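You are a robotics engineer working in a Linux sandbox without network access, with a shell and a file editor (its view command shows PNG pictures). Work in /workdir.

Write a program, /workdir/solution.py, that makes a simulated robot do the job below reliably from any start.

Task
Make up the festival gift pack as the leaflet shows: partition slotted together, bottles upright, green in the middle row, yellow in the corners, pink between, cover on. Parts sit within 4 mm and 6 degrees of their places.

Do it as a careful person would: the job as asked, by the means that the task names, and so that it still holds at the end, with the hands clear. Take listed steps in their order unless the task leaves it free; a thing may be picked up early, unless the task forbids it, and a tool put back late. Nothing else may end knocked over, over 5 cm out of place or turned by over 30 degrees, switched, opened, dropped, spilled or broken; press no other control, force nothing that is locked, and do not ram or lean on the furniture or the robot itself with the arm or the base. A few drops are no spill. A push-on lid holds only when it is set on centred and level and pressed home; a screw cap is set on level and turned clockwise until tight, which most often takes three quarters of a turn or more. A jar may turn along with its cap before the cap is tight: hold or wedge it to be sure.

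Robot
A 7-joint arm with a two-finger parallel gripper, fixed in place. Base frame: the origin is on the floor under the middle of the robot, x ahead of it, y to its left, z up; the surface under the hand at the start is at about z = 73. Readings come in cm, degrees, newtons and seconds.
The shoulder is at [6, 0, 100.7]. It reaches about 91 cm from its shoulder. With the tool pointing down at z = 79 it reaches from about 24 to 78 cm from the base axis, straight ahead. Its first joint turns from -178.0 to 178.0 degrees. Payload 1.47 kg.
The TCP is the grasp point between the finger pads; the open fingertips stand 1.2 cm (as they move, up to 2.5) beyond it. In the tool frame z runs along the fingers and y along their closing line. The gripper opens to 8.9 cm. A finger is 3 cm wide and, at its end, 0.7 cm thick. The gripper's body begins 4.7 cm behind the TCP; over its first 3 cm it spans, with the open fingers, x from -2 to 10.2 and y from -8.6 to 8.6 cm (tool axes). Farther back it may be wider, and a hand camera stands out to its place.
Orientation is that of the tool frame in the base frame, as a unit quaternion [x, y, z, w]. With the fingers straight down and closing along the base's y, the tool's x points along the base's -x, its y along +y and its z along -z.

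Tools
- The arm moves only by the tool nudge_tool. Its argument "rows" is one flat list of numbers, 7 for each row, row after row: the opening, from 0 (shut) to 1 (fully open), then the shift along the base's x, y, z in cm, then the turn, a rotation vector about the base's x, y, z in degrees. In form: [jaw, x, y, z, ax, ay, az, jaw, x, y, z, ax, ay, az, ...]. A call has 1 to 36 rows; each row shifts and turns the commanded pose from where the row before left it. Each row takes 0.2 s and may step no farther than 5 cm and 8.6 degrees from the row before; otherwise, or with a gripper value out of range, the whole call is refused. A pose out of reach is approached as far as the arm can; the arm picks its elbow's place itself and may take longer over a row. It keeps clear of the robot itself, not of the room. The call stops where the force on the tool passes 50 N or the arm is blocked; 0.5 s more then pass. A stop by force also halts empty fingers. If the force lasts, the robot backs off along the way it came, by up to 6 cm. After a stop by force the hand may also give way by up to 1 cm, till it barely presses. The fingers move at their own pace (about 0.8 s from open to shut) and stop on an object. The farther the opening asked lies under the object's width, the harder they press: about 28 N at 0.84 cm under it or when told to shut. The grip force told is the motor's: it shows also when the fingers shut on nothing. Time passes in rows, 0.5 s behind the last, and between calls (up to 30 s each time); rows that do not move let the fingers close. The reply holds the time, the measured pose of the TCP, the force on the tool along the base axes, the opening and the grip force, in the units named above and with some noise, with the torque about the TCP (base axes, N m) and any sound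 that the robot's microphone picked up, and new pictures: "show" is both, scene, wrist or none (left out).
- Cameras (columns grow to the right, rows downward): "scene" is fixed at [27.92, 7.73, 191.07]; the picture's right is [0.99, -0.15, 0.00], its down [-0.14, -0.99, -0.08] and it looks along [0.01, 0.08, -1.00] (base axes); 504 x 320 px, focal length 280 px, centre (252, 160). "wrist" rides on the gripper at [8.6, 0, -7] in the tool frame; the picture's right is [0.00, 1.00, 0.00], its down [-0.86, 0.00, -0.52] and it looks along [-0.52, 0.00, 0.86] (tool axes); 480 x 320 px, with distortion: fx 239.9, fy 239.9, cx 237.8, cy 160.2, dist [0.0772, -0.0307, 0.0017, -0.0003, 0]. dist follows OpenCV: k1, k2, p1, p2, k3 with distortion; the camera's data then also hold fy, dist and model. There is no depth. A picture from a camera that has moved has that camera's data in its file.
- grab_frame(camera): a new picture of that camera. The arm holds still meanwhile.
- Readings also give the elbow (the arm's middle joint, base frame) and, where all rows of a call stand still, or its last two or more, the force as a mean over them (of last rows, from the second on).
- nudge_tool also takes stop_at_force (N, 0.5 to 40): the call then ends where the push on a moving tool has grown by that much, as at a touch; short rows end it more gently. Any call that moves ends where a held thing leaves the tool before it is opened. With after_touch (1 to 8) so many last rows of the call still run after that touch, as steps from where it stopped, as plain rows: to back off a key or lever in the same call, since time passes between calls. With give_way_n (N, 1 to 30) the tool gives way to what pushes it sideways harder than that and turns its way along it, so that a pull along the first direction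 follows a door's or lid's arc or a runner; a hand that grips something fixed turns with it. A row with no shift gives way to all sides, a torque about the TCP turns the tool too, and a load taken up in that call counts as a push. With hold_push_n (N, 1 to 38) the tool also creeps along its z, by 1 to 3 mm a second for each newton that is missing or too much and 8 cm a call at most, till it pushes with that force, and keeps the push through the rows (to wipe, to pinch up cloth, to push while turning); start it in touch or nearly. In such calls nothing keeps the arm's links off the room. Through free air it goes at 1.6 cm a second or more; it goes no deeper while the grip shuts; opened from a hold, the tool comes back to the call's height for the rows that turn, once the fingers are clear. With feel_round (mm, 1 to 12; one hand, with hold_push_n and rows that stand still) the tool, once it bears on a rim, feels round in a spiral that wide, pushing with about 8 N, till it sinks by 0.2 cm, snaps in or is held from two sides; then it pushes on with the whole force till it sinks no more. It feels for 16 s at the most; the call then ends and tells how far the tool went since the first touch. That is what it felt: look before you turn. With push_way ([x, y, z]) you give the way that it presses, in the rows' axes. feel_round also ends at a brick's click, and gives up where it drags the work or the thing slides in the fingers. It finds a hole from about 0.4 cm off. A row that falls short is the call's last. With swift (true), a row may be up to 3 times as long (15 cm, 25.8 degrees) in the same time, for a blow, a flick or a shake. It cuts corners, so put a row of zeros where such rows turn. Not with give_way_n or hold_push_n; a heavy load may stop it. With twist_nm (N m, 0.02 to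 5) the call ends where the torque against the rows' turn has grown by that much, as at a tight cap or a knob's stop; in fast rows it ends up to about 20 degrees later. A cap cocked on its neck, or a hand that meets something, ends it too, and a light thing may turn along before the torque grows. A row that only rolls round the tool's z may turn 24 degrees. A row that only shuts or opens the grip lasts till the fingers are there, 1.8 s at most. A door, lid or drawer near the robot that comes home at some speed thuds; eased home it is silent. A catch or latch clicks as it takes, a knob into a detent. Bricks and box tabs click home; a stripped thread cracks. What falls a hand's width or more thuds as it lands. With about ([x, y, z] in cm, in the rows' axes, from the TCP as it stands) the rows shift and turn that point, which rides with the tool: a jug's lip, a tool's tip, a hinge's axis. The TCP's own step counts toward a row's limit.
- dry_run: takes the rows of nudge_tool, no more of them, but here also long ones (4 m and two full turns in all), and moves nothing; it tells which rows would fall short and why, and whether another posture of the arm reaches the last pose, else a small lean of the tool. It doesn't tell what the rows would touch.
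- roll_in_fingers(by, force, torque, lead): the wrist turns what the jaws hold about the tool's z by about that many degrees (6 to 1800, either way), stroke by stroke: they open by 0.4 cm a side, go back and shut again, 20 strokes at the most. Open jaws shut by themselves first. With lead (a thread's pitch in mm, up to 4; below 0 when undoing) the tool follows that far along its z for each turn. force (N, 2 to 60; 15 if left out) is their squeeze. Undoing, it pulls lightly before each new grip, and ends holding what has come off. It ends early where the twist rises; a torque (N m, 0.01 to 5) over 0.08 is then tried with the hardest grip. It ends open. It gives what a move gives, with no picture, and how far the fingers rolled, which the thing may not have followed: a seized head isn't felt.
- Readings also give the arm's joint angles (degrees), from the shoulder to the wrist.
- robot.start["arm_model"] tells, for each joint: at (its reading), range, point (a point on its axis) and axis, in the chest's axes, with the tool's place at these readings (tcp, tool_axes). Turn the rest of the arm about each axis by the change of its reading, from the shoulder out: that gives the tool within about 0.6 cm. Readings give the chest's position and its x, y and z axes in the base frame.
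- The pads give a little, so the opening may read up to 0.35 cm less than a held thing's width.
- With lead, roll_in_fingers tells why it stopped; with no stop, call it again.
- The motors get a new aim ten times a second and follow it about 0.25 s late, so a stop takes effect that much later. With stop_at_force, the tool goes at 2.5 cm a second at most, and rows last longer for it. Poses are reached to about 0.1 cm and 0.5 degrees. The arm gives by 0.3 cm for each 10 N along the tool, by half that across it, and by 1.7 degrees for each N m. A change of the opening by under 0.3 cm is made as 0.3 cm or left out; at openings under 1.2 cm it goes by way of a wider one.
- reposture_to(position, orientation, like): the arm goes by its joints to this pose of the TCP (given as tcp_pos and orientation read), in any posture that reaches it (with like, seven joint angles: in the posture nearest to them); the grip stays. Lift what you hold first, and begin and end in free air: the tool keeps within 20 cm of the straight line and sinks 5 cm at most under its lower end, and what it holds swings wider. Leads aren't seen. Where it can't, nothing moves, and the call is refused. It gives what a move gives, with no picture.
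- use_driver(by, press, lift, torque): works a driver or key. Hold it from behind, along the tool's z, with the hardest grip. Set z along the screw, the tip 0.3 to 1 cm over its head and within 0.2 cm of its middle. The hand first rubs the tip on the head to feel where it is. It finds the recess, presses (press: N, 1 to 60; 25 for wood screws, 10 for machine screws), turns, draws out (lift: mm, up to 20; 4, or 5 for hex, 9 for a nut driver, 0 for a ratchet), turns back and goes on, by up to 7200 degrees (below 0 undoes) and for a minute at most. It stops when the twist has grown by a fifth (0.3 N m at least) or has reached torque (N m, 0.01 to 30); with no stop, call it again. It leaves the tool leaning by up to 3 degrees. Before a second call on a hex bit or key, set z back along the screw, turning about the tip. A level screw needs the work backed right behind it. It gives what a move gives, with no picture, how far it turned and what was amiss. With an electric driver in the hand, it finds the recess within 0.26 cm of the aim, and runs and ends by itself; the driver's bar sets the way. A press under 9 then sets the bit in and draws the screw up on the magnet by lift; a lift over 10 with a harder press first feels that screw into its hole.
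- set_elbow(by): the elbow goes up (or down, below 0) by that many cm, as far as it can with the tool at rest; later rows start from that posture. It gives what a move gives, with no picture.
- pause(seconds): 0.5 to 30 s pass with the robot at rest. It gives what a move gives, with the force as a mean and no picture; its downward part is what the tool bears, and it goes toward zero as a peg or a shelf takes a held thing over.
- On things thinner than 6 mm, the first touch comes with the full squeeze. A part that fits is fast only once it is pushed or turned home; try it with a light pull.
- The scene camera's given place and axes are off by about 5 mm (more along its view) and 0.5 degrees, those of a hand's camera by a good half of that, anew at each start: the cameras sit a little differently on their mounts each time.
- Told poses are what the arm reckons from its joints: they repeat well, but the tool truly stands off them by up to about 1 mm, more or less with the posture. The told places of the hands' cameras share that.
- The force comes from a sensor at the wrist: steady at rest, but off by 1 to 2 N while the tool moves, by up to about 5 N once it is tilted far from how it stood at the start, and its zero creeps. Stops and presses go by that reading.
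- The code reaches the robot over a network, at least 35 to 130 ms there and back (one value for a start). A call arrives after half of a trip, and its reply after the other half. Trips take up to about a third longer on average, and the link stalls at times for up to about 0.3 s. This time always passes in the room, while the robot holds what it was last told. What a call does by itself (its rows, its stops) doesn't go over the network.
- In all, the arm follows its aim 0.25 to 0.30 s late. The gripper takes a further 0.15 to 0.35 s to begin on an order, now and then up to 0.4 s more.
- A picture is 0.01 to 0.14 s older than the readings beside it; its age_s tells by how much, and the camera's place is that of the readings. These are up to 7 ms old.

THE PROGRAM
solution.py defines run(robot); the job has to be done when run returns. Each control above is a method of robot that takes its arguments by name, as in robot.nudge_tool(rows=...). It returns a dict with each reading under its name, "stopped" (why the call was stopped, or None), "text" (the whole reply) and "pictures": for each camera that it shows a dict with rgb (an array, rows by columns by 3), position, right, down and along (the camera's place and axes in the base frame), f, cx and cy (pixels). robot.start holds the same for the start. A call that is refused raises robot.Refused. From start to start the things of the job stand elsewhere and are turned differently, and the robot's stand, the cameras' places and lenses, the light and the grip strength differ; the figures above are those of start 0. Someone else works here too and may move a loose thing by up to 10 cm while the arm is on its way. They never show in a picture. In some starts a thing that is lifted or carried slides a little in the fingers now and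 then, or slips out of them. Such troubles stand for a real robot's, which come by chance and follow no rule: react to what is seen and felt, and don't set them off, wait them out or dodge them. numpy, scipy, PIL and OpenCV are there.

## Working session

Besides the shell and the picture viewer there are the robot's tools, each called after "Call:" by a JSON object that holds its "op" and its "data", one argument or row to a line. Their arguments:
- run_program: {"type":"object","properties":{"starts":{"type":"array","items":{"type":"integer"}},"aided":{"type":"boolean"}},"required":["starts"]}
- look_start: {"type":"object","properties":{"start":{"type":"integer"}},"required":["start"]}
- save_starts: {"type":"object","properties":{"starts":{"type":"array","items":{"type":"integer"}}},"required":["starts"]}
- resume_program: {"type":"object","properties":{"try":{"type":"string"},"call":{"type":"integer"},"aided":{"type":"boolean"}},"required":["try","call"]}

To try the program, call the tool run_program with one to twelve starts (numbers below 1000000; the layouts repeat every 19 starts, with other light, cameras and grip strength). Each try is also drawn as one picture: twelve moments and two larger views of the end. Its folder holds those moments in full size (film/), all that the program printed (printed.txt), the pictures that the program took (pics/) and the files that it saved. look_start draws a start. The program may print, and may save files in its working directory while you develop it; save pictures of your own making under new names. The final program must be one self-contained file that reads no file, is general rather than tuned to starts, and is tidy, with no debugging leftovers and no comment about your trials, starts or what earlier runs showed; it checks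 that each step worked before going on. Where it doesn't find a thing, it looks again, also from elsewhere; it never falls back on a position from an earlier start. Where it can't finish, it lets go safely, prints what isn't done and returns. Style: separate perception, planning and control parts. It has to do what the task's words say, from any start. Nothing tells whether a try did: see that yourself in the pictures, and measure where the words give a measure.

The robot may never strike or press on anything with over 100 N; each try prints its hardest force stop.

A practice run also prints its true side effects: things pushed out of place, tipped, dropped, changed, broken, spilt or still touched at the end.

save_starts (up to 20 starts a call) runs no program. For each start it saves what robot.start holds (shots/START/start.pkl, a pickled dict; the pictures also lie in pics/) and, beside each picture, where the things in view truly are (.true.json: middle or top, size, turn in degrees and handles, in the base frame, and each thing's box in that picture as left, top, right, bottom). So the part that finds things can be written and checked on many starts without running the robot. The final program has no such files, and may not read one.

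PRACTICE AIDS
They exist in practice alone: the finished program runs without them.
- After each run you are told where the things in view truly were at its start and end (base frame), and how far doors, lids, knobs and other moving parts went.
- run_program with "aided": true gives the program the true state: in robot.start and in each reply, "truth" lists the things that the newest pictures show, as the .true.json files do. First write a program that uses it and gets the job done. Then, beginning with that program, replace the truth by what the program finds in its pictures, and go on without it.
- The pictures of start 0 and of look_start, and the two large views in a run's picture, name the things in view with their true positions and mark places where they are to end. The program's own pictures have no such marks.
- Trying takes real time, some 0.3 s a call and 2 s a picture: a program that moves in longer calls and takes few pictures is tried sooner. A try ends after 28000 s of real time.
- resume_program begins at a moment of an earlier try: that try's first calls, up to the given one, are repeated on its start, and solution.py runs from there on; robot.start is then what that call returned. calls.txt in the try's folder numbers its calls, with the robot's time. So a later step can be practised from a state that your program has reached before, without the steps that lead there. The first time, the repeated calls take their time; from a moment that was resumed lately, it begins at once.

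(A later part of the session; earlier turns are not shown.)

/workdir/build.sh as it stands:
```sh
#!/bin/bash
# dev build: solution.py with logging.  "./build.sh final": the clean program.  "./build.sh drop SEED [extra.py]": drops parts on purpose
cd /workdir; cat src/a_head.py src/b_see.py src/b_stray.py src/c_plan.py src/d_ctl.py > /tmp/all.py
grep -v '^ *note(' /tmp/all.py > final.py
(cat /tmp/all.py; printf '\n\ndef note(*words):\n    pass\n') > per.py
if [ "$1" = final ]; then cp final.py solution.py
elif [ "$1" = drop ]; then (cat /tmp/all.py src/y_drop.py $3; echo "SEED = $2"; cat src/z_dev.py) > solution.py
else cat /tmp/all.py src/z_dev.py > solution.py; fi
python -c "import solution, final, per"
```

```bash
cd /workdir; sed -n 401,760p src/d_ctl.py; cat src/y_drop.py src/x_bot.py src/z_dev.py
```

```text
        """Looks at a place from two sides, and if need be from two more. Tells whether its part sits in it."""
        for distance, aside, turn in ((24, 5, 90), (28, 7, 45)):
            views = self.views_of(self.base @ place.pose, distance, aside, turn)
            if place.handling is not COVER and not self.update_base(views):
                self.seek_base()
            elif place in self.review_cells(views) if place.handling is BOTTLE else self.shows(views, place):
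                return True
        self.packed.pop(place, None)
        return False

    def review_pack(self):
        """Looks over all of the cells once more."""
        views = self.views_of(raised(self.base, BOTTLE_HEIGHT - BASE_DEPTH), 27, 4)
        seen = self.review_cells(views) if self.update_base(views) else {}
        for cell in self.cells:
            if cell not in seen:
                self.inspect(cell)

    def review_cells(self, views):
        """Measures the bottles that the views show in cells of their colour, and returns those cells."""
        caps = find_caps(views, self.base @ frame((0, 0, BOTTLE_HEIGHT - BASE_DEPTH)), np.add(LIP_HALF, 1))
        seen = {cell: inverse(self.base) @ found.pose for colour, found in caps for cell in self.cells
                if colour == cell.kind and separation(self.base @ cell.pose, found.pose)[0] < 0.8}
        note('cells', len(seen), len(self.packed), [(self.cells.index(c), (p - c.pose)[:3, 3]) for c, p in seen.items()])
        self.packed.update(seen)
        return seen

    def off_centre(self):
        """The cells whose bottles stand too far from their middles."""
        return [cell for cell, pose in self.packed.items() if apart(pose, cell.pose) > 0.25]

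    def shows(self, views, place):
        """Whether the views show a strip or the cover in its place."""
        seat = self.base @ place.pose
        if place.handling is STRIP:
            found = fit(views, StripShape(place.kind), seat, (0, 0.3, 0.3, 0, 0, 1), (0.3, 0.15))
        else:
            found = fit(views, CoverShape, seat, (0.3, 0.3, 0.5, 2, 2, 2))
        length, turn = separation(seat, found.pose)
        note('inspect', place.kind, found.support, (inverse(seat) @ found.pose)[:3, 3], turn)
        return found.holds() and length < 0.4 and turn < 2.0


# =============================================================================
# Control: the job
# =============================================================================
class Job:
    """Fills the leaflet's places one by one."""

    def __init__(self, robot):
        camera = Camera(robot.start)
        self.planner = Planner(robot.start, camera)
        self.arm = Arm(robot, camera, self.planner)
        self.places = leaflet()
        self.lookout = Lookout(self.arm, self.places)

    @property
    def to_do(self):
        return [place for place in self.places if place not in self.lookout.slotted and place not in self.lookout.packed]

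    def run(self):
        *contents, cover = self.places
        self.lookout.survey()
        self.lookout.calibrate()
        self.lookout.seek_cover()
        for _ in range(3):
            for place in contents:
                if place in self.to_do:
                    self.fill(place)
                    self.tidy()
            self.lookout.review_pack()
            self.tidy()
            if self.to_do == [cover]:
                self.fill(cover)
                return
        raise GiveUp('the bottles do not stay in their cells')

    def fill(self, place):
        pick = self.pick_strip if place.handling is STRIP else self.pick_bottle if place.handling is BOTTLE else self.pick_cover
        for failures in range(10):
            with self.attempt(place):
                if not (failures and place.handling is STRIP and self.pick_fallen_strip(place)):
                    pick(place)
                self.put(place)
            if self.lookout.inspect(place):
                if place.handling is STRIP:
                    self.lookout.slotted.append(place)
                return
            self.lookout.waiting = []
        raise GiveUp(f'the {place.name} could not be put in its place')

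    def tidy(self):
        """Centres the bottles that have shifted in their cells."""
        for _ in range(2):
            for cell in self.lookout.off_centre():
                with self.attempt(cell):
                    self.centre_bottle(cell)
                self.lookout.inspect(cell)

    @contextlib.contextmanager
    def attempt(self, place):
        try:
            yield
        except Mishap as mishap:
            print(f'{place.name}: {mishap}')
            note('MISHAP', mishap)
            self.withdraw()

    # ---- picking -------------------------------------------------------------
    def pick_strip(self, place):
        lookout = self.lookout
        for part in lookout.standing_strips(place.kind):
            if grip := lookout.obstacles(part).choose(self.planner.rack_grips(part, place, lookout.base), part):
                break
        else:
            raise Mishap(f'no {place.name} stands free in the rack')
        view = self.arm.view_from(grip.hover(part, 5.6), grip.opening)
        found = fit([view], StripShape(place.kind), part, (0, 0.3, 0, 0, 0, 0), (0.3, 0.15))
        note('strip hover', grip.lean, grip.depth, grip.aside, grip.lead_in[0].depth, grip.lead_in[0].askew, found)
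        if not found.holds(0.5):
            raise Mishap('the strip is no longer where it was')
        lookout.racked = lookout.neighbours(part)
        self.take(found.pose, grip, place)

    def pick_bottle(self, place):
        self.take(*self.approach_bottle(self.lookout.next_bottle(place.kind), place), place)

    def approach_bottle(self, part, place):
        """Brings the open fingers over a bottle's cap. Returns its exact pose and the grip for it."""
        grip = self.planner.bottle_grip(part, place, self.lookout.base)
        stations = [shifted(grip.pose(part), 5 * unit(yaw_of(grip.pose(part))) + [0, 0, 11]), grip.hover(part, 3.55)]
        views = list(self.lookout.visit(stations, BOTTLE.opening))
        found = fit_cap(views, part)
        note('cap', grip.lean, found)
        if not found.holds() or place.kind not in [colour_at(view, found.pose) for view in views]:
            raise Mishap('the bottle is no longer where it was')
        return found.pose, grip

    def pick_cover(self, place):
        if not self.lookout.seek_cover():
            raise GiveUp('the cover could not be found again')
        part = self.lookout.cover
        grip = self.planner.cover_grip(part, place, self.lookout.base)
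        view = self.arm.view_from(raised(grip.pose(part), 4.5), COVER.opening)
        found = fit([view], CoverShape, part, (0.3, 0.3, 0.3, 0, 0, 1))
        note('cover hover', grip.lean, found)
        if not found.holds():
            raise Mishap('the cover is no longer where it was')
        self.take(found.pose, grip, place)

    def take(self, part, grip, place):
        """Grasps a part and lifts it to the carrying height."""
        way = self.planner.way_out(grip, part, place, self.lookout.base)
        self.grasp(part, grip, place.handling, way)
        self.arm.follow([pose for start, end, pace in zip(way, way[1:], (1.2, 2.0, 2.0)) for pose in straight(start, end, pace)])
        if self.arm.gap > 1.1 * place.handling.width + 0.2:
            raise Mishap('the part does not sit right in the fingers')

    def grasp(self, part, grip, handling, way):
        """Shuts the fingers on a part from just above it."""
        arm = self.arm
        if not all(arm.creep(pose) for pose in grip.way_in(part)):
            raise Mishap('the fingers met something on their way down')
        arm.follow([arm.aim], 0.0, rest=5)
        note('gripped', arm.gap, (inverse(arm.pose) @ part)[:3, 3])
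        if arm.gap < handling.width / 2:
            arm.follow([arm.aim], grip.opening, rest=3)
            raise Mishap('the fingers did not get hold of the part')
        arm.load = Load(handling, grip.held(part, arm.pose), way)

    # ---- placing -------------------------------------------------------------
    def put(self, place):
        """Sets the load into its place; where it jams, the base is measured anew and the aim varied."""
        arm, lookout = self.arm, self.lookout
        turn, _ = self.planner.way_round(place, lookout.base, arm.load.held)

        def seat(x=0.0, y=0.0):
            return lookout.base @ place.pose @ frame((x, y, 0), turn) @ inverse(arm.load.held)

        for offset in ((0, 0), (0, 0), (0.13, 0), (-0.13, 0), (0, 0.15), (0, -0.15)):
            stations = self.planner.stations_over_base(raised(seat(), place.drop), lookout.base)
            if not any(lookout.update_base([self.look_past_load(station)]) for station in stations):
                raise Mishap('the base is no longer where it was')
            over = raised(seat(*offset), place.drop)
            arm.swing(over, 2.0, rest=2)
            if arm.touches(raised(seat(*offset), place.handling.entry + 1.6), 5.0, 0.5):
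                raise Mishap('something is in the way over the pack')
            if arm.lower_into(seat(*offset), place.handling.slide):
                note('home', True, (arm.pose - seat())[:3, 3])
                arm.let_go()
                return
            note('AGAIN')
            arm.rise(over[2, 3])
        raise Mishap('the part does not go into its place')

    def centre_bottle(self, cell):
        part, grip = self.approach_bottle(self.lookout.base @ self.lookout.packed[cell], cell)
        self.set_over(part, grip, BOTTLE, (self.lookout.base @ cell.pose)[:3, 3])

    def set_over(self, part, grip, handling, position):
        """Lifts a part a little and sets it down again at a position close by."""
        arm, start = self.arm, grip.pose(part)
        self.grasp(part, grip, handling, [start] + [raised(start, 0.8)] * 3)
        seat = shifted(start, position - transform(arm.pose, arm.load.held[:3, 3]))
        note('CENTRE', (seat - start)[:3, 3])
        arm.follow(straight(arm.aim, raised(start, 0.8), 0.4) + straight(raised(start, 0.8), raised(seat, 0.8), 0.2))
        if not arm.lower_into(seat, handling.slide):
            raise Mishap('the part does not settle')
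        arm.let_go()

    def look_past_load(self, station):
        """The view from a station. If the cover is held, the view also tells how it now sits in the fingers."""
        view, load = self.arm.view_from(station), self.arm.load
        if load.handling is COVER:
            found = fit([view], CoverShape, view.tool @ load.held, (0.3, 0.3, 1, 1, 1, 3))
            note('in hand', found.support, (inverse(view.tool @ load.held) @ found.pose)[:3, 3], separation(view.tool @ load.held, found.pose)[1])
            if found.holds():
                load.held = inverse(view.tool) @ found.pose
        return view

    # ---- when something went wrong -------------------------------------------
    def pick_fallen_strip(self, place):
        """Takes up a strip of the place's kind that has fallen. Tells whether there was one."""
        lookout = self.lookout
        lookout.seek_cover()
        part = lookout.seek_fallen_strip(place.kind, sum(other.kind == place.kind for other in self.to_do))
        if part is None:
            return False
        grip = self.face_grip(part, place.kind)
        if grip is None and lies_flat(part) and self.pinch_edges(part, place.kind):
            part = self.lay_on_cover(part)
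            grip = self.face_grip(part, place.kind)
        if grip is None:
            self.make_room(part, place.kind)
            raise Mishap('the fingers had no room round the fallen strip')
        note('raising', part, roll_of(part), 'lean', grip.lean, 'depth', grip.depth, 'askew', grip.askew, 'along', grip.along, grip.opening)
        lookout.go_to(grip.hover(part, 10), grip.opening)
        self.take(part, grip, place)
        self.regrip(place, grip.turn)
        return True

    def face_grip(self, part, kind):
        return self.lookout.obstacles(part).choose(self.planner.face_grips(part, kind, self.lookout.cover), part)

    def pinch_edges(self, part, kind):
        """Takes up a lying strip by its edges. Tells whether it could."""
        arm, lookout, face = self.arm, self.lookout, face_of(part)
        grips = self.planner.edge_grips(face, kind, face_of(lookout.cover @ jutting_from_cover(part)))
        grip = lookout.obstacles(part, floor=-9).choose(grips, face)
        if grip is None:
            return False
        lookout.go_to(grip.hover(face, 10), grip.opening)
        if not arm.creep(grip.hover(face, 0.9)):
            return False
        bearing = {}
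        if arm.touches(grip.hover(face, -1.2), 3.0, 0.15):      # the fingertips have to stay on the table as they close
            bearing = {'hold_push_n': 4.0}
            arm.follow([arm.aim], rest=8, **bearing)
        note('edge touch', bearing, grip.lean, grip.along, grip.askew, roll_of(face), (inverse(grip.pose(face)) @ arm.pose)[:3, 3], arm.force)
        arm.follow([arm.aim], grip.opening - 1.8, rest=5, **bearing)
        note('edges', arm.gap, arm.force, (inverse(grip.pose(face)) @ arm.pose)[:3, 3])
        start = arm.aim
        if arm.gap < arm.opening + 0.3:
            arm.follow([raised(start, 1.0)], grip.opening, rest=3)
            return False
        clear = self.planner.within_reach(at_least(start, lookout.table + CARRY_HEIGHT + 4))
        arm.load = Load(FLAT_STRIP, grip.held(face, arm.pose), [start, clear, clear, clear])
        arm.follow(straight(start, raised(start, 1.5), 0.4))
        arm.opening = 0.0
        arm.rise(clear[2, 3])
        return True

    def lay_on_cover(self, part):
        """Lays the pinched strip where the fingers can get round it, and returns its new pose."""
        rest = jutting_from_cover(part)
        return self.set_on_cover([face_of(rest)]) @ inverse(face_of(rest)) @ rest

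    def regrip(self, place, turn):
        """Stands the held strip on the cover, between the open fingers, and takes it anew by its middle."""
        part = self.set_on_cover([STANDING_ON_COVER, STANDING_ON_COVER @ frame(yaw=180)])
        self.take(part, self.planner.strip_grip(part, place, self.lookout.base, [turn]), place)

    def set_on_cover(self, poses):
        """Sets the load down at the handiest of some poses on the cover, and returns where it now is."""
        arm = self.arm
        part = self.planner.spot_on_cover(self.lookout.cover, poses, arm.load.held)
        seat = part @ inverse(arm.load.held)
        arm.swing(self.planner.within_reach(raised(seat, 5)), 2.0, rest=2)
        if not arm.touches(raised(seat, 1.5), 4.0) and not arm.touches(raised(seat, -1.5), 4.0, 0.25):
            raise Mishap('the cover is no longer where it was')
        note('laid', (arm.pose - seat)[:3, 3])
        arm.let_go()
        return part

    def make_room(self, part, kind):
        """Moves the cover away from a fallen strip, or slides the strip away from what it lies against."""
        lookout, cover = self.lookout, self.lookout.cover
        board = lookout.board()
        side = -np.sign(transform(inverse(board), lookout.base[:3, 3])[0])
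        shift = side * 5.0 - transform(inverse(board), cover[:3, 3])[0]
        x, y, _ = np.abs(transform(inverse(cover), face_of(part)[:3, 3])) - [*COVER_HALF, 0]
        if side * shift > 1.5 and 0 < max(x, y) < 9:
            note('SHIFT COVER', shift)
            grip = self.planner.cover_grip(cover, self.places[-1], lookout.base)
            lookout.go_to(grip.hover(cover, 4), grip.opening)
            self.set_over(cover, grip, COVER, transform(cover, (shift, 0, 0)))
        elif lies_flat(part):
            self.slide(part, kind)
        else:
            raise GiveUp('a strip has fallen where the fingers cannot get round it')

    def slide(self, part, kind):
        """Draws a lying strip along under the shut fingertips."""
        arm, lookout = self.arm, self.lookout
        face, obstacles = levelled(face_of(part)), lookout.obstacles(part, floor=-9)
        shift = self.planner.freeing_shift(face, kind, obstacles, lookout.board())
        grip = None if shift is None else obstacles.choose(self.planner.touching_grips(face, kind, shift), face)
        note('SLIDE', shift, grip)
        if grip is None:
            raise GiveUp('a strip has fallen where the fingers cannot get round it')
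        lookout.go_to(grip.hover(face, 5), grip.opening)
        if arm.touches(grip.hover(face, -1.5), 3.0, 0.25):
            arm.follow([arm.aim] * 3 + straight(arm.aim, shifted(arm.aim, shift), 0.25), hold_push_n=4.0)

    def withdraw(self):
        """Puts back what the hand holds, if anything, and takes the hand up into free air."""
        arm = self.arm
        try:
            if arm.load:
                start, lifted, clear, inner = arm.load.way
                arm.rise(inner[2, 3])
                arm.swing(inner, 2.0)
                arm.follow(straight(inner, clear, 2.0) + straight(clear, lifted, 2.0))
                arm.touches(raised(start, -0.3), 4.0)
        except Mishap as mishap:
            print(f'While putting a part back: {mishap}')
            if arm.load:
                arm.touches(raised(arm.aim, self.lookout.table + 3 - arm.aim[2, 3]), 4.0)
        if arm.load:
            arm.let_go()
        for _ in range(3):
            with contextlib.suppress(Mishap):
                arm.rise(self.lookout.table + TRAVEL_HEIGHT)


def run(robot):
    job = Job(robot)
    try:
        job.run()
    except (GiveUp, Mishap, robot.Refused) as trouble:
        print(f'Stopped: {trouble}.')
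        print('Not put in place:', ', '.join(place.name for place in job.to_do))
        with contextlib.suppress(Mishap, robot.Refused):
            job.withdraw()
    else:
        print('The gift pack is made up.')


# ---- development: drops parts on purpose, by opening the fingers ----
import random
DROP = dict(strip=1.0, bottle=0.6, cover=1.0, early=0.4, only=None, rows=(7, 30))
class _Dropper:
    def __init__(s, robot):
        s._r = robot; s.start = robot.start; s.Refused = robot.Refused; s.left = None; s.job = None; s.done = set()
        s.rnd = random.Random(int(abs(sum(robot.start['tcp_pos'])) * 100) + SEED); s.load = None
    def __getattr__(s, name): return getattr(s._r, name)
    def nudge_tool(s, rows, **k):
        load = s.job.arm.load
        if load is not s.load:
            s.load = load; s.left = None
            key = len(s.job.to_do)
            if load and key not in s.done:
                s.done.add(key)
                kind = 'strip' if load.handling is STRIP else 'bottle' if load.handling is BOTTLE else 'cover'
                if s.rnd.random() < DROP[kind] if DROP['only'] is None else key in DROP['only']:
                    s.left = s.rnd.choice([3, 4, 4, 5, 6]) if s.rnd.random() < DROP['early'] * (kind == 'strip') else s.rnd.randrange(*DROP['rows'])
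        R = np.array(rows).reshape(-1, 7)
        if s.left is None or not load: return s._r.nudge_tool(rows=rows, **k)
        if s.left >= len(R):
            s.left -= len(R); return s._r.nudge_tool(rows=rows, **k)
        R = R[:s.left + 3].copy(); R[s.left:, 0] = (load.handling.width + 0.45) / FULL_GAP
        R = np.vstack([R, [R[-1, 0], 0, 0, 0, 0, 0, 0]]); n = s.left; s.left = None
        s._r.nudge_tool(rows=R.ravel().tolist())
        r = dict(s._r.nudge_tool(rows=[0.0] * 7)); r['stopped'] = 'dropped on purpose'
        note('DROPPED', n, r['tcp_pos'])
        return r
_Job = Job
class Job(_Job):
    def __init__(s, robot):
        d = _Dropper(robot); super().__init__(d); d.job = s
    def run(s):
        rnd = s.arm.robot.rnd
        DROP.update(only=[rnd.randrange(2, 14)], rows=(11, 30))
        super().run()
    def withdraw(s):
        super().withdraw()
        if len(s.to_do) in DROP['only'] and not hasattr(s, 'seen'):
            s.seen = True; L = s.lookout
            crate, base = np.median(L.crate, 0), L.base[:3, 3]
            for spot in (crate, (crate + base) / 2, base):
                list(L.visit(s.planner.stations_aslant(L.point(spot, 8)), FULL_GAP))
                note('SHOTS')
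            note('TRUTH', [(t['name'][:5], t['centre'], t['yaw'], t['tilt']) for t in s.arm.reply['truth'] if (t['tilt'] > 4.5 or t['centre'][2] > 81) and 'eaflet' not in t['name']])
            raise GiveUp('enough')


# ---- development wrapper ----
import pickle, traceback
np.set_printoptions(suppress=True, linewidth=220, precision=2)
_LOG = []; _CALLS = []
def _fmt(w):
    if isinstance(w, Fit):
        return f"[{w.pose[:3,3]} yaw {yaw_of(w.pose):.1f} tilt {tilt_of(w.pose):.1f} sup {w.support:.2f} n {w.matches} sd {np.round(w.doubt,3)}]"
    if isinstance(w, np.ndarray) and w.shape == (4, 4):
        return f"<{w[:3,3]} yaw {yaw_of(w):.1f} tilt {tilt_of(w):.1f}>"
    if isinstance(w, (float, np.floating)): return f"{w:.2f}"
    if isinstance(w, (list, tuple)): return '(' + ' '.join(_fmt(x) for x in w) + ')'
    return str(w)
def note(*words):
    _LOG.append(f"#{len(_CALLS)} " + ' '.join(_fmt(w) for w in words))
class _Spy:
    def __init__(s, robot): s._r = robot; s.start = robot.start; s.Refused = robot.Refused
    def __getattr__(s, name):
        f = getattr(s._r, name)
        def g(**k):
            try: r = f(**k)
            except s.Refused as e:
                _LOG.append(f"   REFUSED {name} {e}"); raise
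            _CALLS.append((name, k, r))
            extra = [l for l in r['text'].split('\n') if l.split(':')[0] not in ('time_s','tcp_pos','orientation','wrist_force','torque','finger_gap','gripper_force','joint angles','elbow','chest position','chest axes','mean force',"joints allow a turn about the tool's z of")]
            extra=[e for e in extra if 'changed by as much' not in e and 'stops so far' not in e]
            if extra or r['stopped'] and 'changed by as much' not in r['stopped']: _LOG.append(f"   #{len(_CALLS)} t={r['time_s']} {r['tcp_pos']} gap {r['finger_gap']} stop={(r['stopped'] or '')[:60]} {[e[:150] for e in extra if not e.startswith('stopped in row')]}")
            return r
        return g
_run = run
def run(robot):
    try: _run(_Spy(robot))
    except Exception: 
        _LOG.append(traceback.format_exc()); print(traceback.format_exc()[-600:])
    open('log.txt', 'w').write('\n'.join(_LOG) + '\n')
    pickle.dump(robot.start, open('start.pkl', 'wb'))
    for k in range(0, len(_CALLS), 100): pickle.dump(_CALLS[k:k + 100], open(f'calls{k // 100:02d}.pkl', 'wb'))
```

```bash
cd /workdir; sed -n 125,186p src/c_plan.py; cat L.py; cat ed.py; cp -r src src_v3c; ./build.sh; ls runs | tail -3
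```

```text
    length, turn = separation(start, goal)
    count = max(1, math.ceil(max(length / pace, turn / 8.5)))
    return between(start, goal, np.arange(1, count + 1) / count)


def cheapest_first(options):
    return [option for _, option in sorted(options, key=lambda pair: pair[0])]


def holds_along(kind):
    return np.linspace(-1, 1, 11) * (STRIP_LENGTH[kind] / 2 - 0.9)


@functools.lru_cache
def hand_points(opening):
    """Points all over the fingers, the space between them and the front of the gripper's body, in the tool's frame."""
    knots, thicknesses, widths = FINGER_PROFILE
    backs = np.union1d(knots, np.arange(4.3, 7.1, 0.4))
    fingers = [(x * width, y * (opening / 2 + thickness), FINGERTIP - back)
               for back, thickness, width in zip(backs, np.interp(backs, knots, thicknesses), np.interp(backs, knots, widths))
               for x in (-1, 0, 1) for y in np.linspace(-1, 1, 25)]
    body = itertools.product((-2, 2, 6, 10.2), np.linspace(-1, 1, 7) * min(8.6, opening / 2 + 5.2), (-4.7, -7.7))
    return np.array(fingers + list(body))


@dataclass
class Grip:
    """How the hand takes a part from above."""
    turn: float                 # the hand's heading in the part's frame
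    lean: float
    depth: float                # of the middle of the fingertips, under the part's top
    opening: float
    along: float = 0.0          # from the part's middle
    aside: float = 0.0
    askew: float = 0.0          # the hand's roll about the part's x axis
    lead_in: tuple = ()         # the grips by way of which the open fingers come in

    def pose(self, part):
        tips = hand((self.along, self.aside, -self.depth), self.turn, self.lean)
        return part @ rolled(self.askew) @ tips @ frame((0, 0, -FINGERTIP))

    def way_in(self, part):
        return [grip.pose(part) for grip in (*self.lead_in, self)]

    def hover(self, part, height):
        """The pose from which the fingers set out."""
        first = (*self.lead_in, self)[0]
        return replace(first, depth=first.depth - height).pose(part)

    def held(self, part, tool):
        """The part's pose in the tool's frame, once the fingers have centred it and turned it their way."""
        held = inverse(tool) @ part @ rolled(self.askew)
        held[1, 3] = 0.0
        return held

    def skewed(self, askew):
        """The grip with the hand rolled about a strip's upper edge, and opened so far that the strip still fits."""
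        slant = (self.depth + FINGER_HALF_WIDTH * abs(math.sin(math.radians(self.lean)))) * math.tan(math.radians(askew))
        return replace(self, askew=askew, aside=self.aside - slant / 2, opening=self.opening + abs(slant))


class Obstacles:
import pickle,re,numpy as np,cv2
import per as P
from per import *
from dbg import overlay
from sheet import sheet
np.set_printoptions(suppress=True,linewidth=200,precision=2)
import glob
def load(d): return pickle.load(open(d+'/start.pkl','rb')),[c for f in sorted(glob.glob(d+'/calls[0-9]*.pkl')) for c in pickle.load(open(f,'rb'))]
class Run:
    def __init__(s,name):
        s.d='/workdir/runs/'+name; s.start,s.calls=load(s.d); s.log=open(s.d+'/log.txt').read().split('\n')
        s.cam=Camera(s.start); s.pics=[k+1 for k,c in enumerate(s.calls) if 'wrist' in c[2].get('pictures',{})]
        s.cam.balance([s.view(k).raw for k in s.pics[:3]])
        for l in s.log:
            if 'calibrated' in l: s.cam.correction=np.array(re.search(r'\[(.*?)\]',l).group(1).split(),float)
    def r(s,k): return s.calls[k-1][2]
    def view(s,k): return View(s.cam,s.r(k))
    def at(s,word): return [int(l.split()[0][1:]) for l in s.log if l.startswith('#') and (l.split(' ',1)[1]+' ').startswith(word+' ')]
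    def truth(s,k,name=''): return [t for t in s.r(k).get('truth',[]) if name in t['name']]
def sub(path, old, new):
    s=open(path).read(); assert s.count(old)==1,(old,s.count(old)); open(path,'w').write(s.replace(old,new))
def span(path, a, b, new):
    s=open(path).read(); assert s.count(a)==1,(a,s.count(a)); i=s.index(a); j=s.index(b,i); open(path,'w').write(s[:i]+new+s[j:])
A='src/a_head.py'; B='src/b_see.py'; C='src/c_plan.py'; D='src/d_ctl.py'
039_start7
039_start8
039_start9
```

Call:
{"op": "run_program", "data": {
  "starts": [52,53,54,55,56,57,58,59],
  "aided": true
}}

```text
start 52: the program ran to its end; ended at 896 s after 357 calls; force stops 0; side effects: none; picture: runs/040_start52/film.png
truly, at the start (base frame, cm): gift pack base middle [39.4, 47.6, 76.0], turned 153.0 degrees; gift pack cover middle [16.1, 77.6, 79.5], turned -48.0 degrees; long partition strip middle [6.4, 68.8, 76.8], turned -48.0 degrees; long partition strip middle [8.1, 70.3, 76.8], turned -48.0 degrees; short partition strip middle [1.3, 64.1, 76.8], turned -48.0 degrees; short partition strip middle [3.0, 65.7, 76.8], turned -48.0 degrees; short partition strip middle [4.7, 67.2, 76.8], turned -48.0 degrees; mango sherbet bottle middle [49.8, 14.3, 80.0], turned 70.0 degrees; rose sherbet bottle middle [56.0, 9.8, 80.0], turned -131.0 degrees; rose sherbet bottle middle [60.9, 13.7, 80.0], turned 43.0 degrees; mango sherbet bottle middle [55.4, 19.5, 80.0], turned 52.0 degrees; khus sherbet bottle middle [44.3, 20.1, 80.0], turned 16.0 degrees; khus sherbet bottle middle [49.9, 25.3, 80.0], turned 61.0 degrees; khus sherbet bottle middle [55.4, 30.5, 80.0], turned 43.0 degrees; khus sherbet bottle middle [60.9, 35.8, 80.0], turned 25.0 degrees;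 mango sherbet bottle middle [60.9, 24.7, 80.0], turned 34.0 degrees
truly, at the end (base frame, cm): gift pack base middle [39.4, 47.6, 76.0], turned 153.0 degrees; gift pack cover middle [16.1, 77.6, 79.5], turned -48.0 degrees; long partition strip middle [40.5, 50.0, 76.8], turned 153.0 degrees; long partition strip middle [38.1, 45.3, 76.8], turned 153.0 degrees; short partition strip middle [39.4, 47.6, 76.8], turned -117.0 degrees; short partition strip middle [44.1, 45.2, 76.8], turned -117.0 degrees; short partition strip middle [34.6, 50.1, 76.8], turned -117.0 degrees; mango sherbet bottle middle [29.9, 46.5, 80.0], turned 116.0 degrees; rose sherbet bottle middle [34.6, 44.1, 80.0], turned -86.0 degrees; rose sherbet bottle middle [44.1, 51.0, 80.0], turned 81.0 degrees; mango sherbet bottle middle [48.9, 48.7, 80.0], turned 79.0 degrees; khus sherbet bottle middle [46.4, 44.0, 80.0], turned 37.0 degrees; khus sherbet bottle middle [32.3, 51.2, 80.0], turned 94.0 degrees; khus sherbet bottle middle [37.0, 48.9, 80.0], turned 70.0 degrees; khus sherbet bottle middle [41.8, 46.4, 80.0], turned 45.0 degrees; mango sherbet bottle middle [34.7, 55.9, 80.0], turned 73.0 degrees
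green bottle: the bottle is no longer where it was
pink bottle: the part slipped out of the fingers
yellow bottle: the part slipped out of the fingers
Stopped: no upright yellow bottle could be found.
Not put in place: yellow bottle, cover

start 53: the program ran to its end; ended at 630 s after 244 calls; force stops 0; side effects: none; picture: runs/040_start53/film.png
truly, at the start (base frame, cm): gift pack base middle [52.4, 14.2, 76.0], turned -25.0 degrees; gift pack cover middle [58.7, 45.8, 79.5], turned -93.0 degrees; long partition strip middle [45.7, 46.5, 76.8], turned -93.0 degrees; long partition strip middle [48.0, 46.4, 76.8], turned -93.0 degrees; short partition strip middle [38.8, 46.8, 76.8], turned -93.0 degrees; short partition strip middle [41.1, 46.7, 76.8], turned -93.0 degrees; short partition strip middle [43.4, 46.6, 76.8], turned -93.0 degrees; mango sherbet bottle middle [36.1, -20.7, 80.0], turned 24.0 degrees; rose sherbet bottle middle [35.7, -28.7, 80.0], turned 15.0 degrees; rose sherbet bottle middle [43.3, -29.0, 80.0], turned -3.0 degrees; mango sherbet bottle middle [43.7, -21.0, 80.0], turned 6.0 degrees; khus sherbet bottle middle [36.4, -12.7, 80.0], turned -30.0 degrees; khus sherbet bottle middle [44.0, -13.0, 80.0], turned 15.0 degrees; khus sherbet bottle middle [51.6, -13.4, 80.0], turned -3.0 degrees; khus sherbet bottle middle [59.2, -13.7, 80.0], turned -21.0 degrees; mango sherbet bottle middle [51.2, -21.3, 80.0], turned -12.0 degrees
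truly, at the end (base frame, cm): gift pack base middle [52.4, 14.2, 76.0], turned -25.0 degrees; gift pack cover middle [58.7, 45.8, 79.5], turned -93.0 degrees; long partition strip middle [53.5, 16.6, 76.8], turned 155.0 degrees; long partition strip middle [51.2, 11.8, 76.8], turned 155.0 degrees; short partition strip middle [52.4, 14.2, 76.8], turned -115.0 degrees; short partition strip middle [57.2, 12.0, 76.8], turned -115.0 degrees; short partition strip middle [47.5, 16.4, 76.8], turned -115.0 degrees; mango sherbet bottle middle [36.1, -20.7, 80.0], turned 24.0 degrees; rose sherbet bottle middle [35.7, -28.7, 80.0], turned 15.0 degrees; rose sherbet bottle middle [57.0, 17.9, 80.0], turned 55.0 degrees; mango sherbet bottle middle [43.7, -21.0, 80.0], turned 6.0 degrees; khus sherbet bottle middle [59.5, 10.9, 80.0], turned 4.0 degrees; khus sherbet bottle middle [54.8, 13.1, 80.0], turned 49.0 degrees; khus sherbet bottle middle [50.0, 15.3, 80.0], turned 33.0 degrees; khus sherbet bottle middle [45.0, 17.5, 80.0], turned 17.0 degrees; mango sherbet bottle middle [51.2, -21.3, 80.0], turned -12.0 degrees
Stopped: no upright pink bottle could be found.
Not put in place: pink bottle, yellow bottle, yellow bottle, yellow bottle, yellow bottle, cover

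start 54: the program ran to its end; ended at 830 s after 333 calls; force stops 0; side effects: none; picture: runs/040_start54/film.png
truly, at the start (base frame, cm): gift pack base middle [41.6, 45.8, 76.0], turned -127.0 degrees; gift pack cover middle [25.9, 74.5, 79.5], turned -48.0 degrees; long partition strip middle [16.1, 65.8, 76.8], turned -48.0 degrees; long partition strip middle [17.8, 67.3, 76.8], turned -48.0 degrees; short partition strip middle [10.9, 61.2, 76.8], turned -48.0 degrees; short partition strip middle [12.7, 62.7, 76.8], turned -48.0 degrees; short partition strip middle [14.4, 64.2, 76.8], turned -48.0 degrees; mango sherbet bottle middle [53.6, 21.4, 80.0], turned 58.0 degrees; rose sherbet bottle middle [57.6, 13.1, 80.0], turned -70.0 degrees; rose sherbet bottle middle [64.3, 18.5, 80.0], turned 31.0 degrees; mango sherbet bottle middle [60.1, 25.3, 80.0], turned 40.0 degrees; khus sherbet bottle middle [49.5, 28.2, 80.0], turned 4.0 degrees; khus sherbet bottle middle [55.9, 32.2, 80.0], turned 49.0 degrees; khus sherbet bottle middle [62.4, 36.1, 80.0], turned 31.0 degrees; khus sherbet bottle middle [68.9, 40.1, 80.0], turned 13.0 degrees; mango sherbet bottle middle [66.6, 29.3, 80.0], turned 22.0 degrees
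truly, at the end (base frame, cm): gift pack base middle [41.6, 45.8, 76.0], turned -127.0 degrees; gift pack cover middle [41.5, 45.9, 83.7], turned -127.0 degrees; long partition strip middle [39.5, 47.5, 76.8], turned -128.0 degrees; long partition strip middle [43.7, 44.3, 76.8], turned -127.0 degrees; short partition strip middle [41.5, 45.9, 76.8], turned 142.0 degrees; short partition strip middle [44.8, 50.1, 76.8], turned 142.0 degrees; short partition strip middle [38.3, 41.7, 76.8], turned 142.0 degrees; mango sherbet bottle middle [32.5, 42.7, 80.0], turned 93.0 degrees; rose sherbet bottle middle [39.0, 51.1, 80.0], turned -26.0 degrees; rose sherbet bottle middle [35.6, 46.9, 80.0], turned 71.0 degrees; mango sherbet bottle middle [42.3, 55.3, 80.0], turned 72.0 degrees; khus sherbet bottle middle [39.9, 43.7, 80.0], turned 23.0 degrees; khus sherbet bottle middle [43.2, 48.0, 80.0], turned 69.0 degrees; khus sherbet bottle middle [36.6, 39.6, 80.0], turned 51.0 degrees; khus sherbet bottle middle [46.3, 52.1, 80.0], turned 33.0 degrees; mango sherbet bottle middle [40.9, 36.4, 80.0], turned 43.0 degrees
The gift pack is made up.

start 55: the program ran to its end; ended at 831 s after 336 calls; force stops 0; side effects: none; picture: runs/040_start55/film.png
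truly, at the start (base frame, cm): gift pack base middle [36.9, 33.9, 76.0], turned -78.0 degrees; gift pack cover middle [18.6, 62.2, 79.5], turned -41.0 degrees; long partition strip middle [9.9, 52.4, 76.8], turned -41.0 degrees; long partition strip middle [11.4, 54.1, 76.8], turned -41.0 degrees; short partition strip middle [5.4, 47.2, 76.8], turned -41.0 degrees; short partition strip middle [6.9, 48.9, 76.8], turned -41.0 degrees; short partition strip middle [8.4, 50.6, 76.8], turned -41.0 degrees; mango sherbet bottle middle [51.8, -1.1, 80.0], turned 116.0 degrees; rose sherbet bottle middle [57.9, -4.8, 80.0], turned 67.0 degrees; rose sherbet bottle middle [62.9, 0.9, 80.0], turned 49.0 degrees; mango sherbet bottle middle [55.8, 6.8, 80.0], turned -118.0 degrees; khus sherbet bottle middle [45.8, 5.6, 80.0], turned 22.0 degrees; khus sherbet bottle middle [50.7, 11.3, 80.0], turned 67.0 degrees; khus sherbet bottle middle [55.7, 17.1, 80.0], turned 49.0 degrees; khus sherbet bottle middle [60.6, 22.9, 80.0], turned 31.0 degrees; mango sherbet bottle middle [61.7, 11.9, 80.0], turned 40.0 degrees
truly, at the end (base frame, cm): gift pack base middle [36.9, 33.9, 76.0], turned -77.0 degrees; gift pack cover middle [36.8, 33.9, 83.7], turned -77.0 degrees; long partition strip middle [34.2, 33.4, 76.8], turned -77.0 degrees; short partition strip middle [38.0, 28.8, 76.8], turned -167.0 degrees; short partition strip middle [35.6, 39.1, 76.8], turned -168.0 degrees; mango sherbet bottle middle [33.3, 24.9, 80.0], turned 159.0 degrees; rose sherbet bottle middle [32.3, 30.1, 80.0], turned 123.0 degrees; rose sherbet bottle middle [42.6, 32.5, 80.0], turned 90.0 degrees; mango sherbet bottle middle [40.3, 42.8, 80.0], turned -74.0 degrees; khus sherbet bottle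 middle [38.5, 26.1, 80.0], turned 54.0 degrees; khus sherbet bottle middle [35.1, 41.7, 80.0], turned 108.0 degrees; khus sherbet bottle middle [36.4, 36.5, 80.0], turned 81.0 degrees; khus sherbet bottle middle [37.5, 31.3, 80.0], turned 54.0 degrees; mango sherbet bottle middle [43.7, 27.2, 80.0], turned 64.0 degrees; rose sherbet bottle middle [31.1, 35.4, 80.0], turned 154.0 degrees; rose sherbet bottle middle [41.4, 37.6, 80.0], turned 112.0 degrees
The gift pack is made up.

start 56: the program ran to its end; ended at 891 s after 350 calls; force stops 0; side effects: none; picture: runs/040_start56/film.png
truly, at the start (base frame, cm): gift pack base middle [31.7, 44.0, 76.0], turned -154.0 degrees; gift pack cover middle [16.5, 69.5, 79.5], turned -55.0 degrees; long partition strip middle [5.8, 61.9, 76.8], turned -55.0 degrees; long partition strip middle [7.7, 63.2, 76.8], turned -55.0 degrees; short partition strip middle [0.2, 57.9, 76.8], turned -55.0 degrees; short partition strip middle [2.1, 59.3, 76.8], turned -55.0 degrees; short partition strip middle [3.9, 60.6, 76.8], turned -55.0 degrees; mango sherbet bottle middle [45.6, 16.3, 80.0], turned 69.0 degrees; rose sherbet bottle middle [51.0, 10.4, 80.0], turned 60.0 degrees; rose sherbet bottle middle [56.6, 15.4, 80.0], turned 42.0 degrees; mango sherbet bottle middle [51.3, 21.4, 80.0], turned 51.0 degrees; khus sherbet bottle middle [40.3, 22.2, 80.0], turned 15.0 degrees; khus sherbet bottle middle [45.9, 27.3, 80.0], turned 60.0 degrees; khus sherbet bottle middle [51.5, 32.4, 80.0], turned 42.0 degrees; khus sherbet bottle middle [57.2, 37.5, 80.0], turned 24.0 degrees; mango sherbet bottle middle [56.9, 26.5, 80.0], turned 33.0 degrees
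truly, at the end (base frame, cm): gift pack base middle [31.7, 44.0, 76.0], turned -154.0 degrees; gift pack cover middle [31.6, 44.0, 83.7], turned -154.0 degrees; long partition strip middle [32.9, 41.6, 76.8], turned -154.0 degrees; short partition strip middle [36.5, 46.3, 76.8], turned -64.0 degrees; short partition strip middle [27.0, 41.6, 76.8], turned -64.0 degrees; mango sherbet bottle middle [26.9, 35.6, 80.0], turned 106.0 degrees; rose sherbet bottle middle [31.5, 38.0, 80.0], turned 102.0 degrees; rose sherbet bottle middle [31.8, 49.8, 80.0], turned 89.0 degrees; mango sherbet bottle middle [22.3, 45.2, 80.0], turned 97.0 degrees; khus sherbet bottle middle [24.6, 40.5, 80.0], turned 47.0 degrees; khus sherbet bottle middle [29.2, 42.8, 80.0], turned 87.0 degrees; khus sherbet bottle middle [34.1, 45.1, 80.0], turned 64.0 degrees; khus sherbet bottle middle [38.7, 47.4, 80.0], turned 44.0 degrees; mango sherbet bottle middle [36.5, 52.2, 80.0], turned 65.0 degrees; rose sherbet bottle middle [27.0, 47.5, 80.0], turned 175.0 degrees; rose sherbet bottle middle [36.4, 40.4, 80.0], turned 99.0 degrees
The gift pack is made up.

start 57: the program ran to its end; ended at 861 s after 335 calls; force stops 0; side effects: none; picture: runs/040_start57/film.png
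truly, at the start (base frame, cm): gift pack base middle [31.3, 34.1, 76.0], turned 71.0 degrees; gift pack cover middle [16.3, 65.4, 79.5], turned -38.0 degrees; long partition strip middle [8.3, 55.0, 76.8], turned -38.0 degrees; long partition strip middle [9.7, 56.8, 76.8], turned -38.0 degrees; short partition strip middle [4.1, 49.6, 76.8], turned -38.0 degrees; short partition strip middle [5.5, 51.4, 76.8], turned -38.0 degrees; short partition strip middle [6.9, 53.2, 76.8], turned -38.0 degrees; mango sherbet bottle middle [49.2, 1.7, 80.0], turned 72.0 degrees; rose sherbet bottle middle [54.8, -4.0, 80.0], turned 63.0 degrees; rose sherbet bottle middle [60.3, 1.3, 80.0], turned 45.0 degrees; mango sherbet bottle middle [54.6, 7.0, 80.0], turned 54.0 degrees; khus sherbet bottle middle [41.6, 7.7, 80.0], turned -62.0 degrees; khus sherbet bottle middle [48.9, 14.6, 80.0], turned 51.0 degrees; khus sherbet bottle middle [54.5, 18.0, 80.0], turned 45.0 degrees; khus sherbet bottle middle [59.9, 23.4, 80.0], turned 27.0 degrees; mango sherbet bottle middle [60.1, 12.3, 80.0], turned 36.0 degrees
truly, at the end (base frame, cm): gift pack base middle [31.3, 34.2, 76.0], turned 71.0 degrees; gift pack cover middle [31.3, 34.1, 83.7], turned -109.0 degrees; long partition strip middle [28.8, 35.1, 76.8], turned -109.0 degrees; long partition strip middle [33.9, 33.4, 76.8], turned -109.0 degrees; short partition strip middle [33.1, 39.3, 76.8], turned 160.0 degrees; short partition strip middle [29.6, 29.3, 76.8], turned 160.0 degrees; mango sherbet bottle middle [33.7, 24.9, 80.0], turned 109.0 degrees; rose sherbet bottle middle [35.4, 29.9, 80.0], turned 113.0 degrees; rose sherbet bottle middle [27.2, 38.4, 80.0], turned 105.0 degrees; mango sherbet bottle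 middle [23.7, 28.4, 80.0], turned 103.0 degrees; khus sherbet bottle middle [28.7, 26.6, 80.0], turned -25.0 degrees; khus sherbet bottle middle [30.4, 31.6, 80.0], turned 85.0 degrees; khus sherbet bottle middle [32.2, 36.7, 80.0], turned 80.0 degrees; khus sherbet bottle middle [34.0, 41.7, 80.0], turned 60.0 degrees; mango sherbet bottle middle [29.0, 43.3, 80.0], turned 85.0 degrees; rose sherbet bottle middle [25.5, 33.5, 80.0], turned -2.0 degrees
The gift pack is made up.

start 58: the program ran to its end; ended at 977 s after 387 calls; force stops 0; side effects: none; picture: runs/040_start58/film.png
truly, at the start (base frame, cm): gift pack base middle [30.6, 48.5, 76.0], turned -130.0 degrees; gift pack cover middle [13.9, 79.0, 79.5], turned -44.0 degrees; long partition strip middle [4.9, 69.5, 76.8], turned -44.0 degrees; long partition strip middle [6.5, 71.2, 76.8], turned -44.0 degrees; short partition strip middle [0.1, 64.5, 76.8], turned -44.0 degrees; short partition strip middle [1.7, 66.2, 76.8], turned -44.0 degrees; short partition strip middle [3.3, 67.9, 76.8], turned -44.0 degrees; mango sherbet bottle middle [45.9, 14.9, 80.0], turned 66.0 degrees; rose sherbet bottle middle [52.5, 8.5, 80.0], turned -124.0 degrees; rose sherbet bottle middle [56.8, 13.4, 80.0], turned 39.0 degrees; mango sherbet bottle middle [51.8, 19.7, 80.0], turned 48.0 degrees; khus sherbet bottle middle [40.9, 21.2, 80.0], turned 12.0 degrees; khus sherbet bottle middle [46.8, 25.9, 80.0], turned 57.0 degrees; khus sherbet bottle middle [52.8, 30.6, 80.0], turned 39.0 degrees; khus sherbet bottle middle [58.7, 35.4, 80.0], turned 21.0 degrees; mango sherbet bottle middle [57.8, 24.4, 80.0], turned 30.0 degrees
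truly, at the end (base frame, cm): gift pack base middle [30.6, 48.5, 76.0], turned -130.0 degrees; gift pack cover middle [30.5, 48.4, 83.7], turned -130.0 degrees; long partition strip middle [28.6, 50.2, 76.8], turned -130.0 degrees; long partition strip middle [32.7, 46.8, 76.8], turned -130.0 degrees; short partition strip middle [30.7, 48.5, 76.8], turned -40.0 degrees; short partition strip middle [34.1, 52.6, 76.8], turned -40.0 degrees; short partition strip middle [27.3, 44.4, 76.8], turned -40.0 degrees; mango sherbet bottle middle [29.4, 38.8, 80.0], turned 104.0 degrees; rose sherbet bottle middle [33.0, 43.0, 80.0], turned -77.0 degrees; rose sherbet bottle middle [24.9, 49.7, 80.0], turned 95.0 degrees; mango sherbet bottle middle [21.5, 45.7, 80.0], turned 97.0 degrees; khus sherbet bottle middle [25.4, 42.3, 80.0], turned 45.0 degrees; khus sherbet bottle middle [28.9, 46.4, 80.0], turned 88.0 degrees; khus sherbet bottle middle [32.3, 50.5, 80.0], turned 68.0 degrees; khus sherbet bottle middle [35.7, 54.5, 80.0], turned 48.0 degrees; mango sherbet bottle middle [31.8, 57.9, 80.0], turned 71.0 degrees
yellow bottle: the part slipped out of the fingers
yellow bottle: the part slipped out of the fingers
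yellow bottle: the part slipped out of the fingers
The gift pack is made up.

start 59: the program ran to its end; ended at 908 s after 358 calls; force stops 0; side effects: none; picture: runs/040_start59/film.png
truly, at the start (base frame, cm): gift pack base middle [45.7, -1.2, 76.0], turned -86.0 degrees; gift pack cover middle [53.4, 32.1, 79.5], turned -89.0 degrees; long partition strip middle [40.3, 32.0, 76.8], turned -89.0 degrees; long partition strip middle [42.6, 32.0, 76.8], turned -89.0 degrees; short partition strip middle [33.4, 31.9, 76.8], turned -89.0 degrees; short partition strip middle [35.7, 31.9, 76.8], turned -89.0 degrees; short partition strip middle [38.0, 31.9, 76.8], turned -89.0 degrees; mango sherbet bottle middle [33.8, -33.6, 80.0], turned 39.0 degrees; rose sherbet bottle middle [33.9, -43.0, 80.0], turned -175.0 degrees; rose sherbet bottle middle [42.9, -39.9, 80.0], turned 12.0 degrees; mango sherbet bottle middle [41.3, -32.1, 80.0], turned 21.0 degrees; khus sherbet bottle middle [32.2, -25.8, 80.0], turned -15.0 degrees; khus sherbet bottle middle [39.6, -24.2, 80.0], turned 30.0 degrees; khus sherbet bottle middle [47.1, -22.7, 80.0], turned 12.0 degrees; khus sherbet bottle middle [54.5, -21.1, 80.0], turned -6.0 degrees; mango sherbet bottle middle [48.7, -30.5, 80.0], turned 3.0 degrees
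truly, at the end (base frame, cm): gift pack base middle [45.7, -1.2, 76.0], turned -86.0 degrees; gift pack cover middle [45.6, -1.3, 83.7], turned -86.0 degrees; long partition strip middle [43.1, -1.5, 76.8], turned 94.0 degrees; short partition strip middle [46.1, -6.5, 76.8], turned -176.0 degrees; short partition strip middle [45.3, 4.0, 76.8], turned -175.0 degrees; mango sherbet bottle middle [40.9, -9.7, 80.0], turned 74.0 degrees; rose sherbet bottle middle [40.5, -4.3, 80.0], turned -124.0 degrees; rose sherbet bottle middle [51.3, -3.5, 80.0], turned 55.0 degrees; mango sherbet bottle middle [39.8, 6.2, 80.0], turned 74.0 degrees; khus sherbet bottle middle [46.3, -9.1, 80.0], turned 16.0 degrees; khus sherbet bottle middle [45.1, 6.7, 80.0], turned 75.0 degrees; khus sherbet bottle middle [45.4, 1.4, 80.0], turned 46.0 degrees; khus sherbet bottle middle [45.9, -3.8, 80.0], turned 7.0 degrees; mango sherbet bottle middle [50.4, 7.1, 80.0], turned 48.0 degrees; rose sherbet bottle middle [40.1, 1.0, 80.0], turned -147.0 degrees; rose sherbet bottle middle [50.8, 1.8, 80.0], turned 78.0 degrees
yellow bottle: the part slipped out of the fingers
The gift pack is made up.
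```

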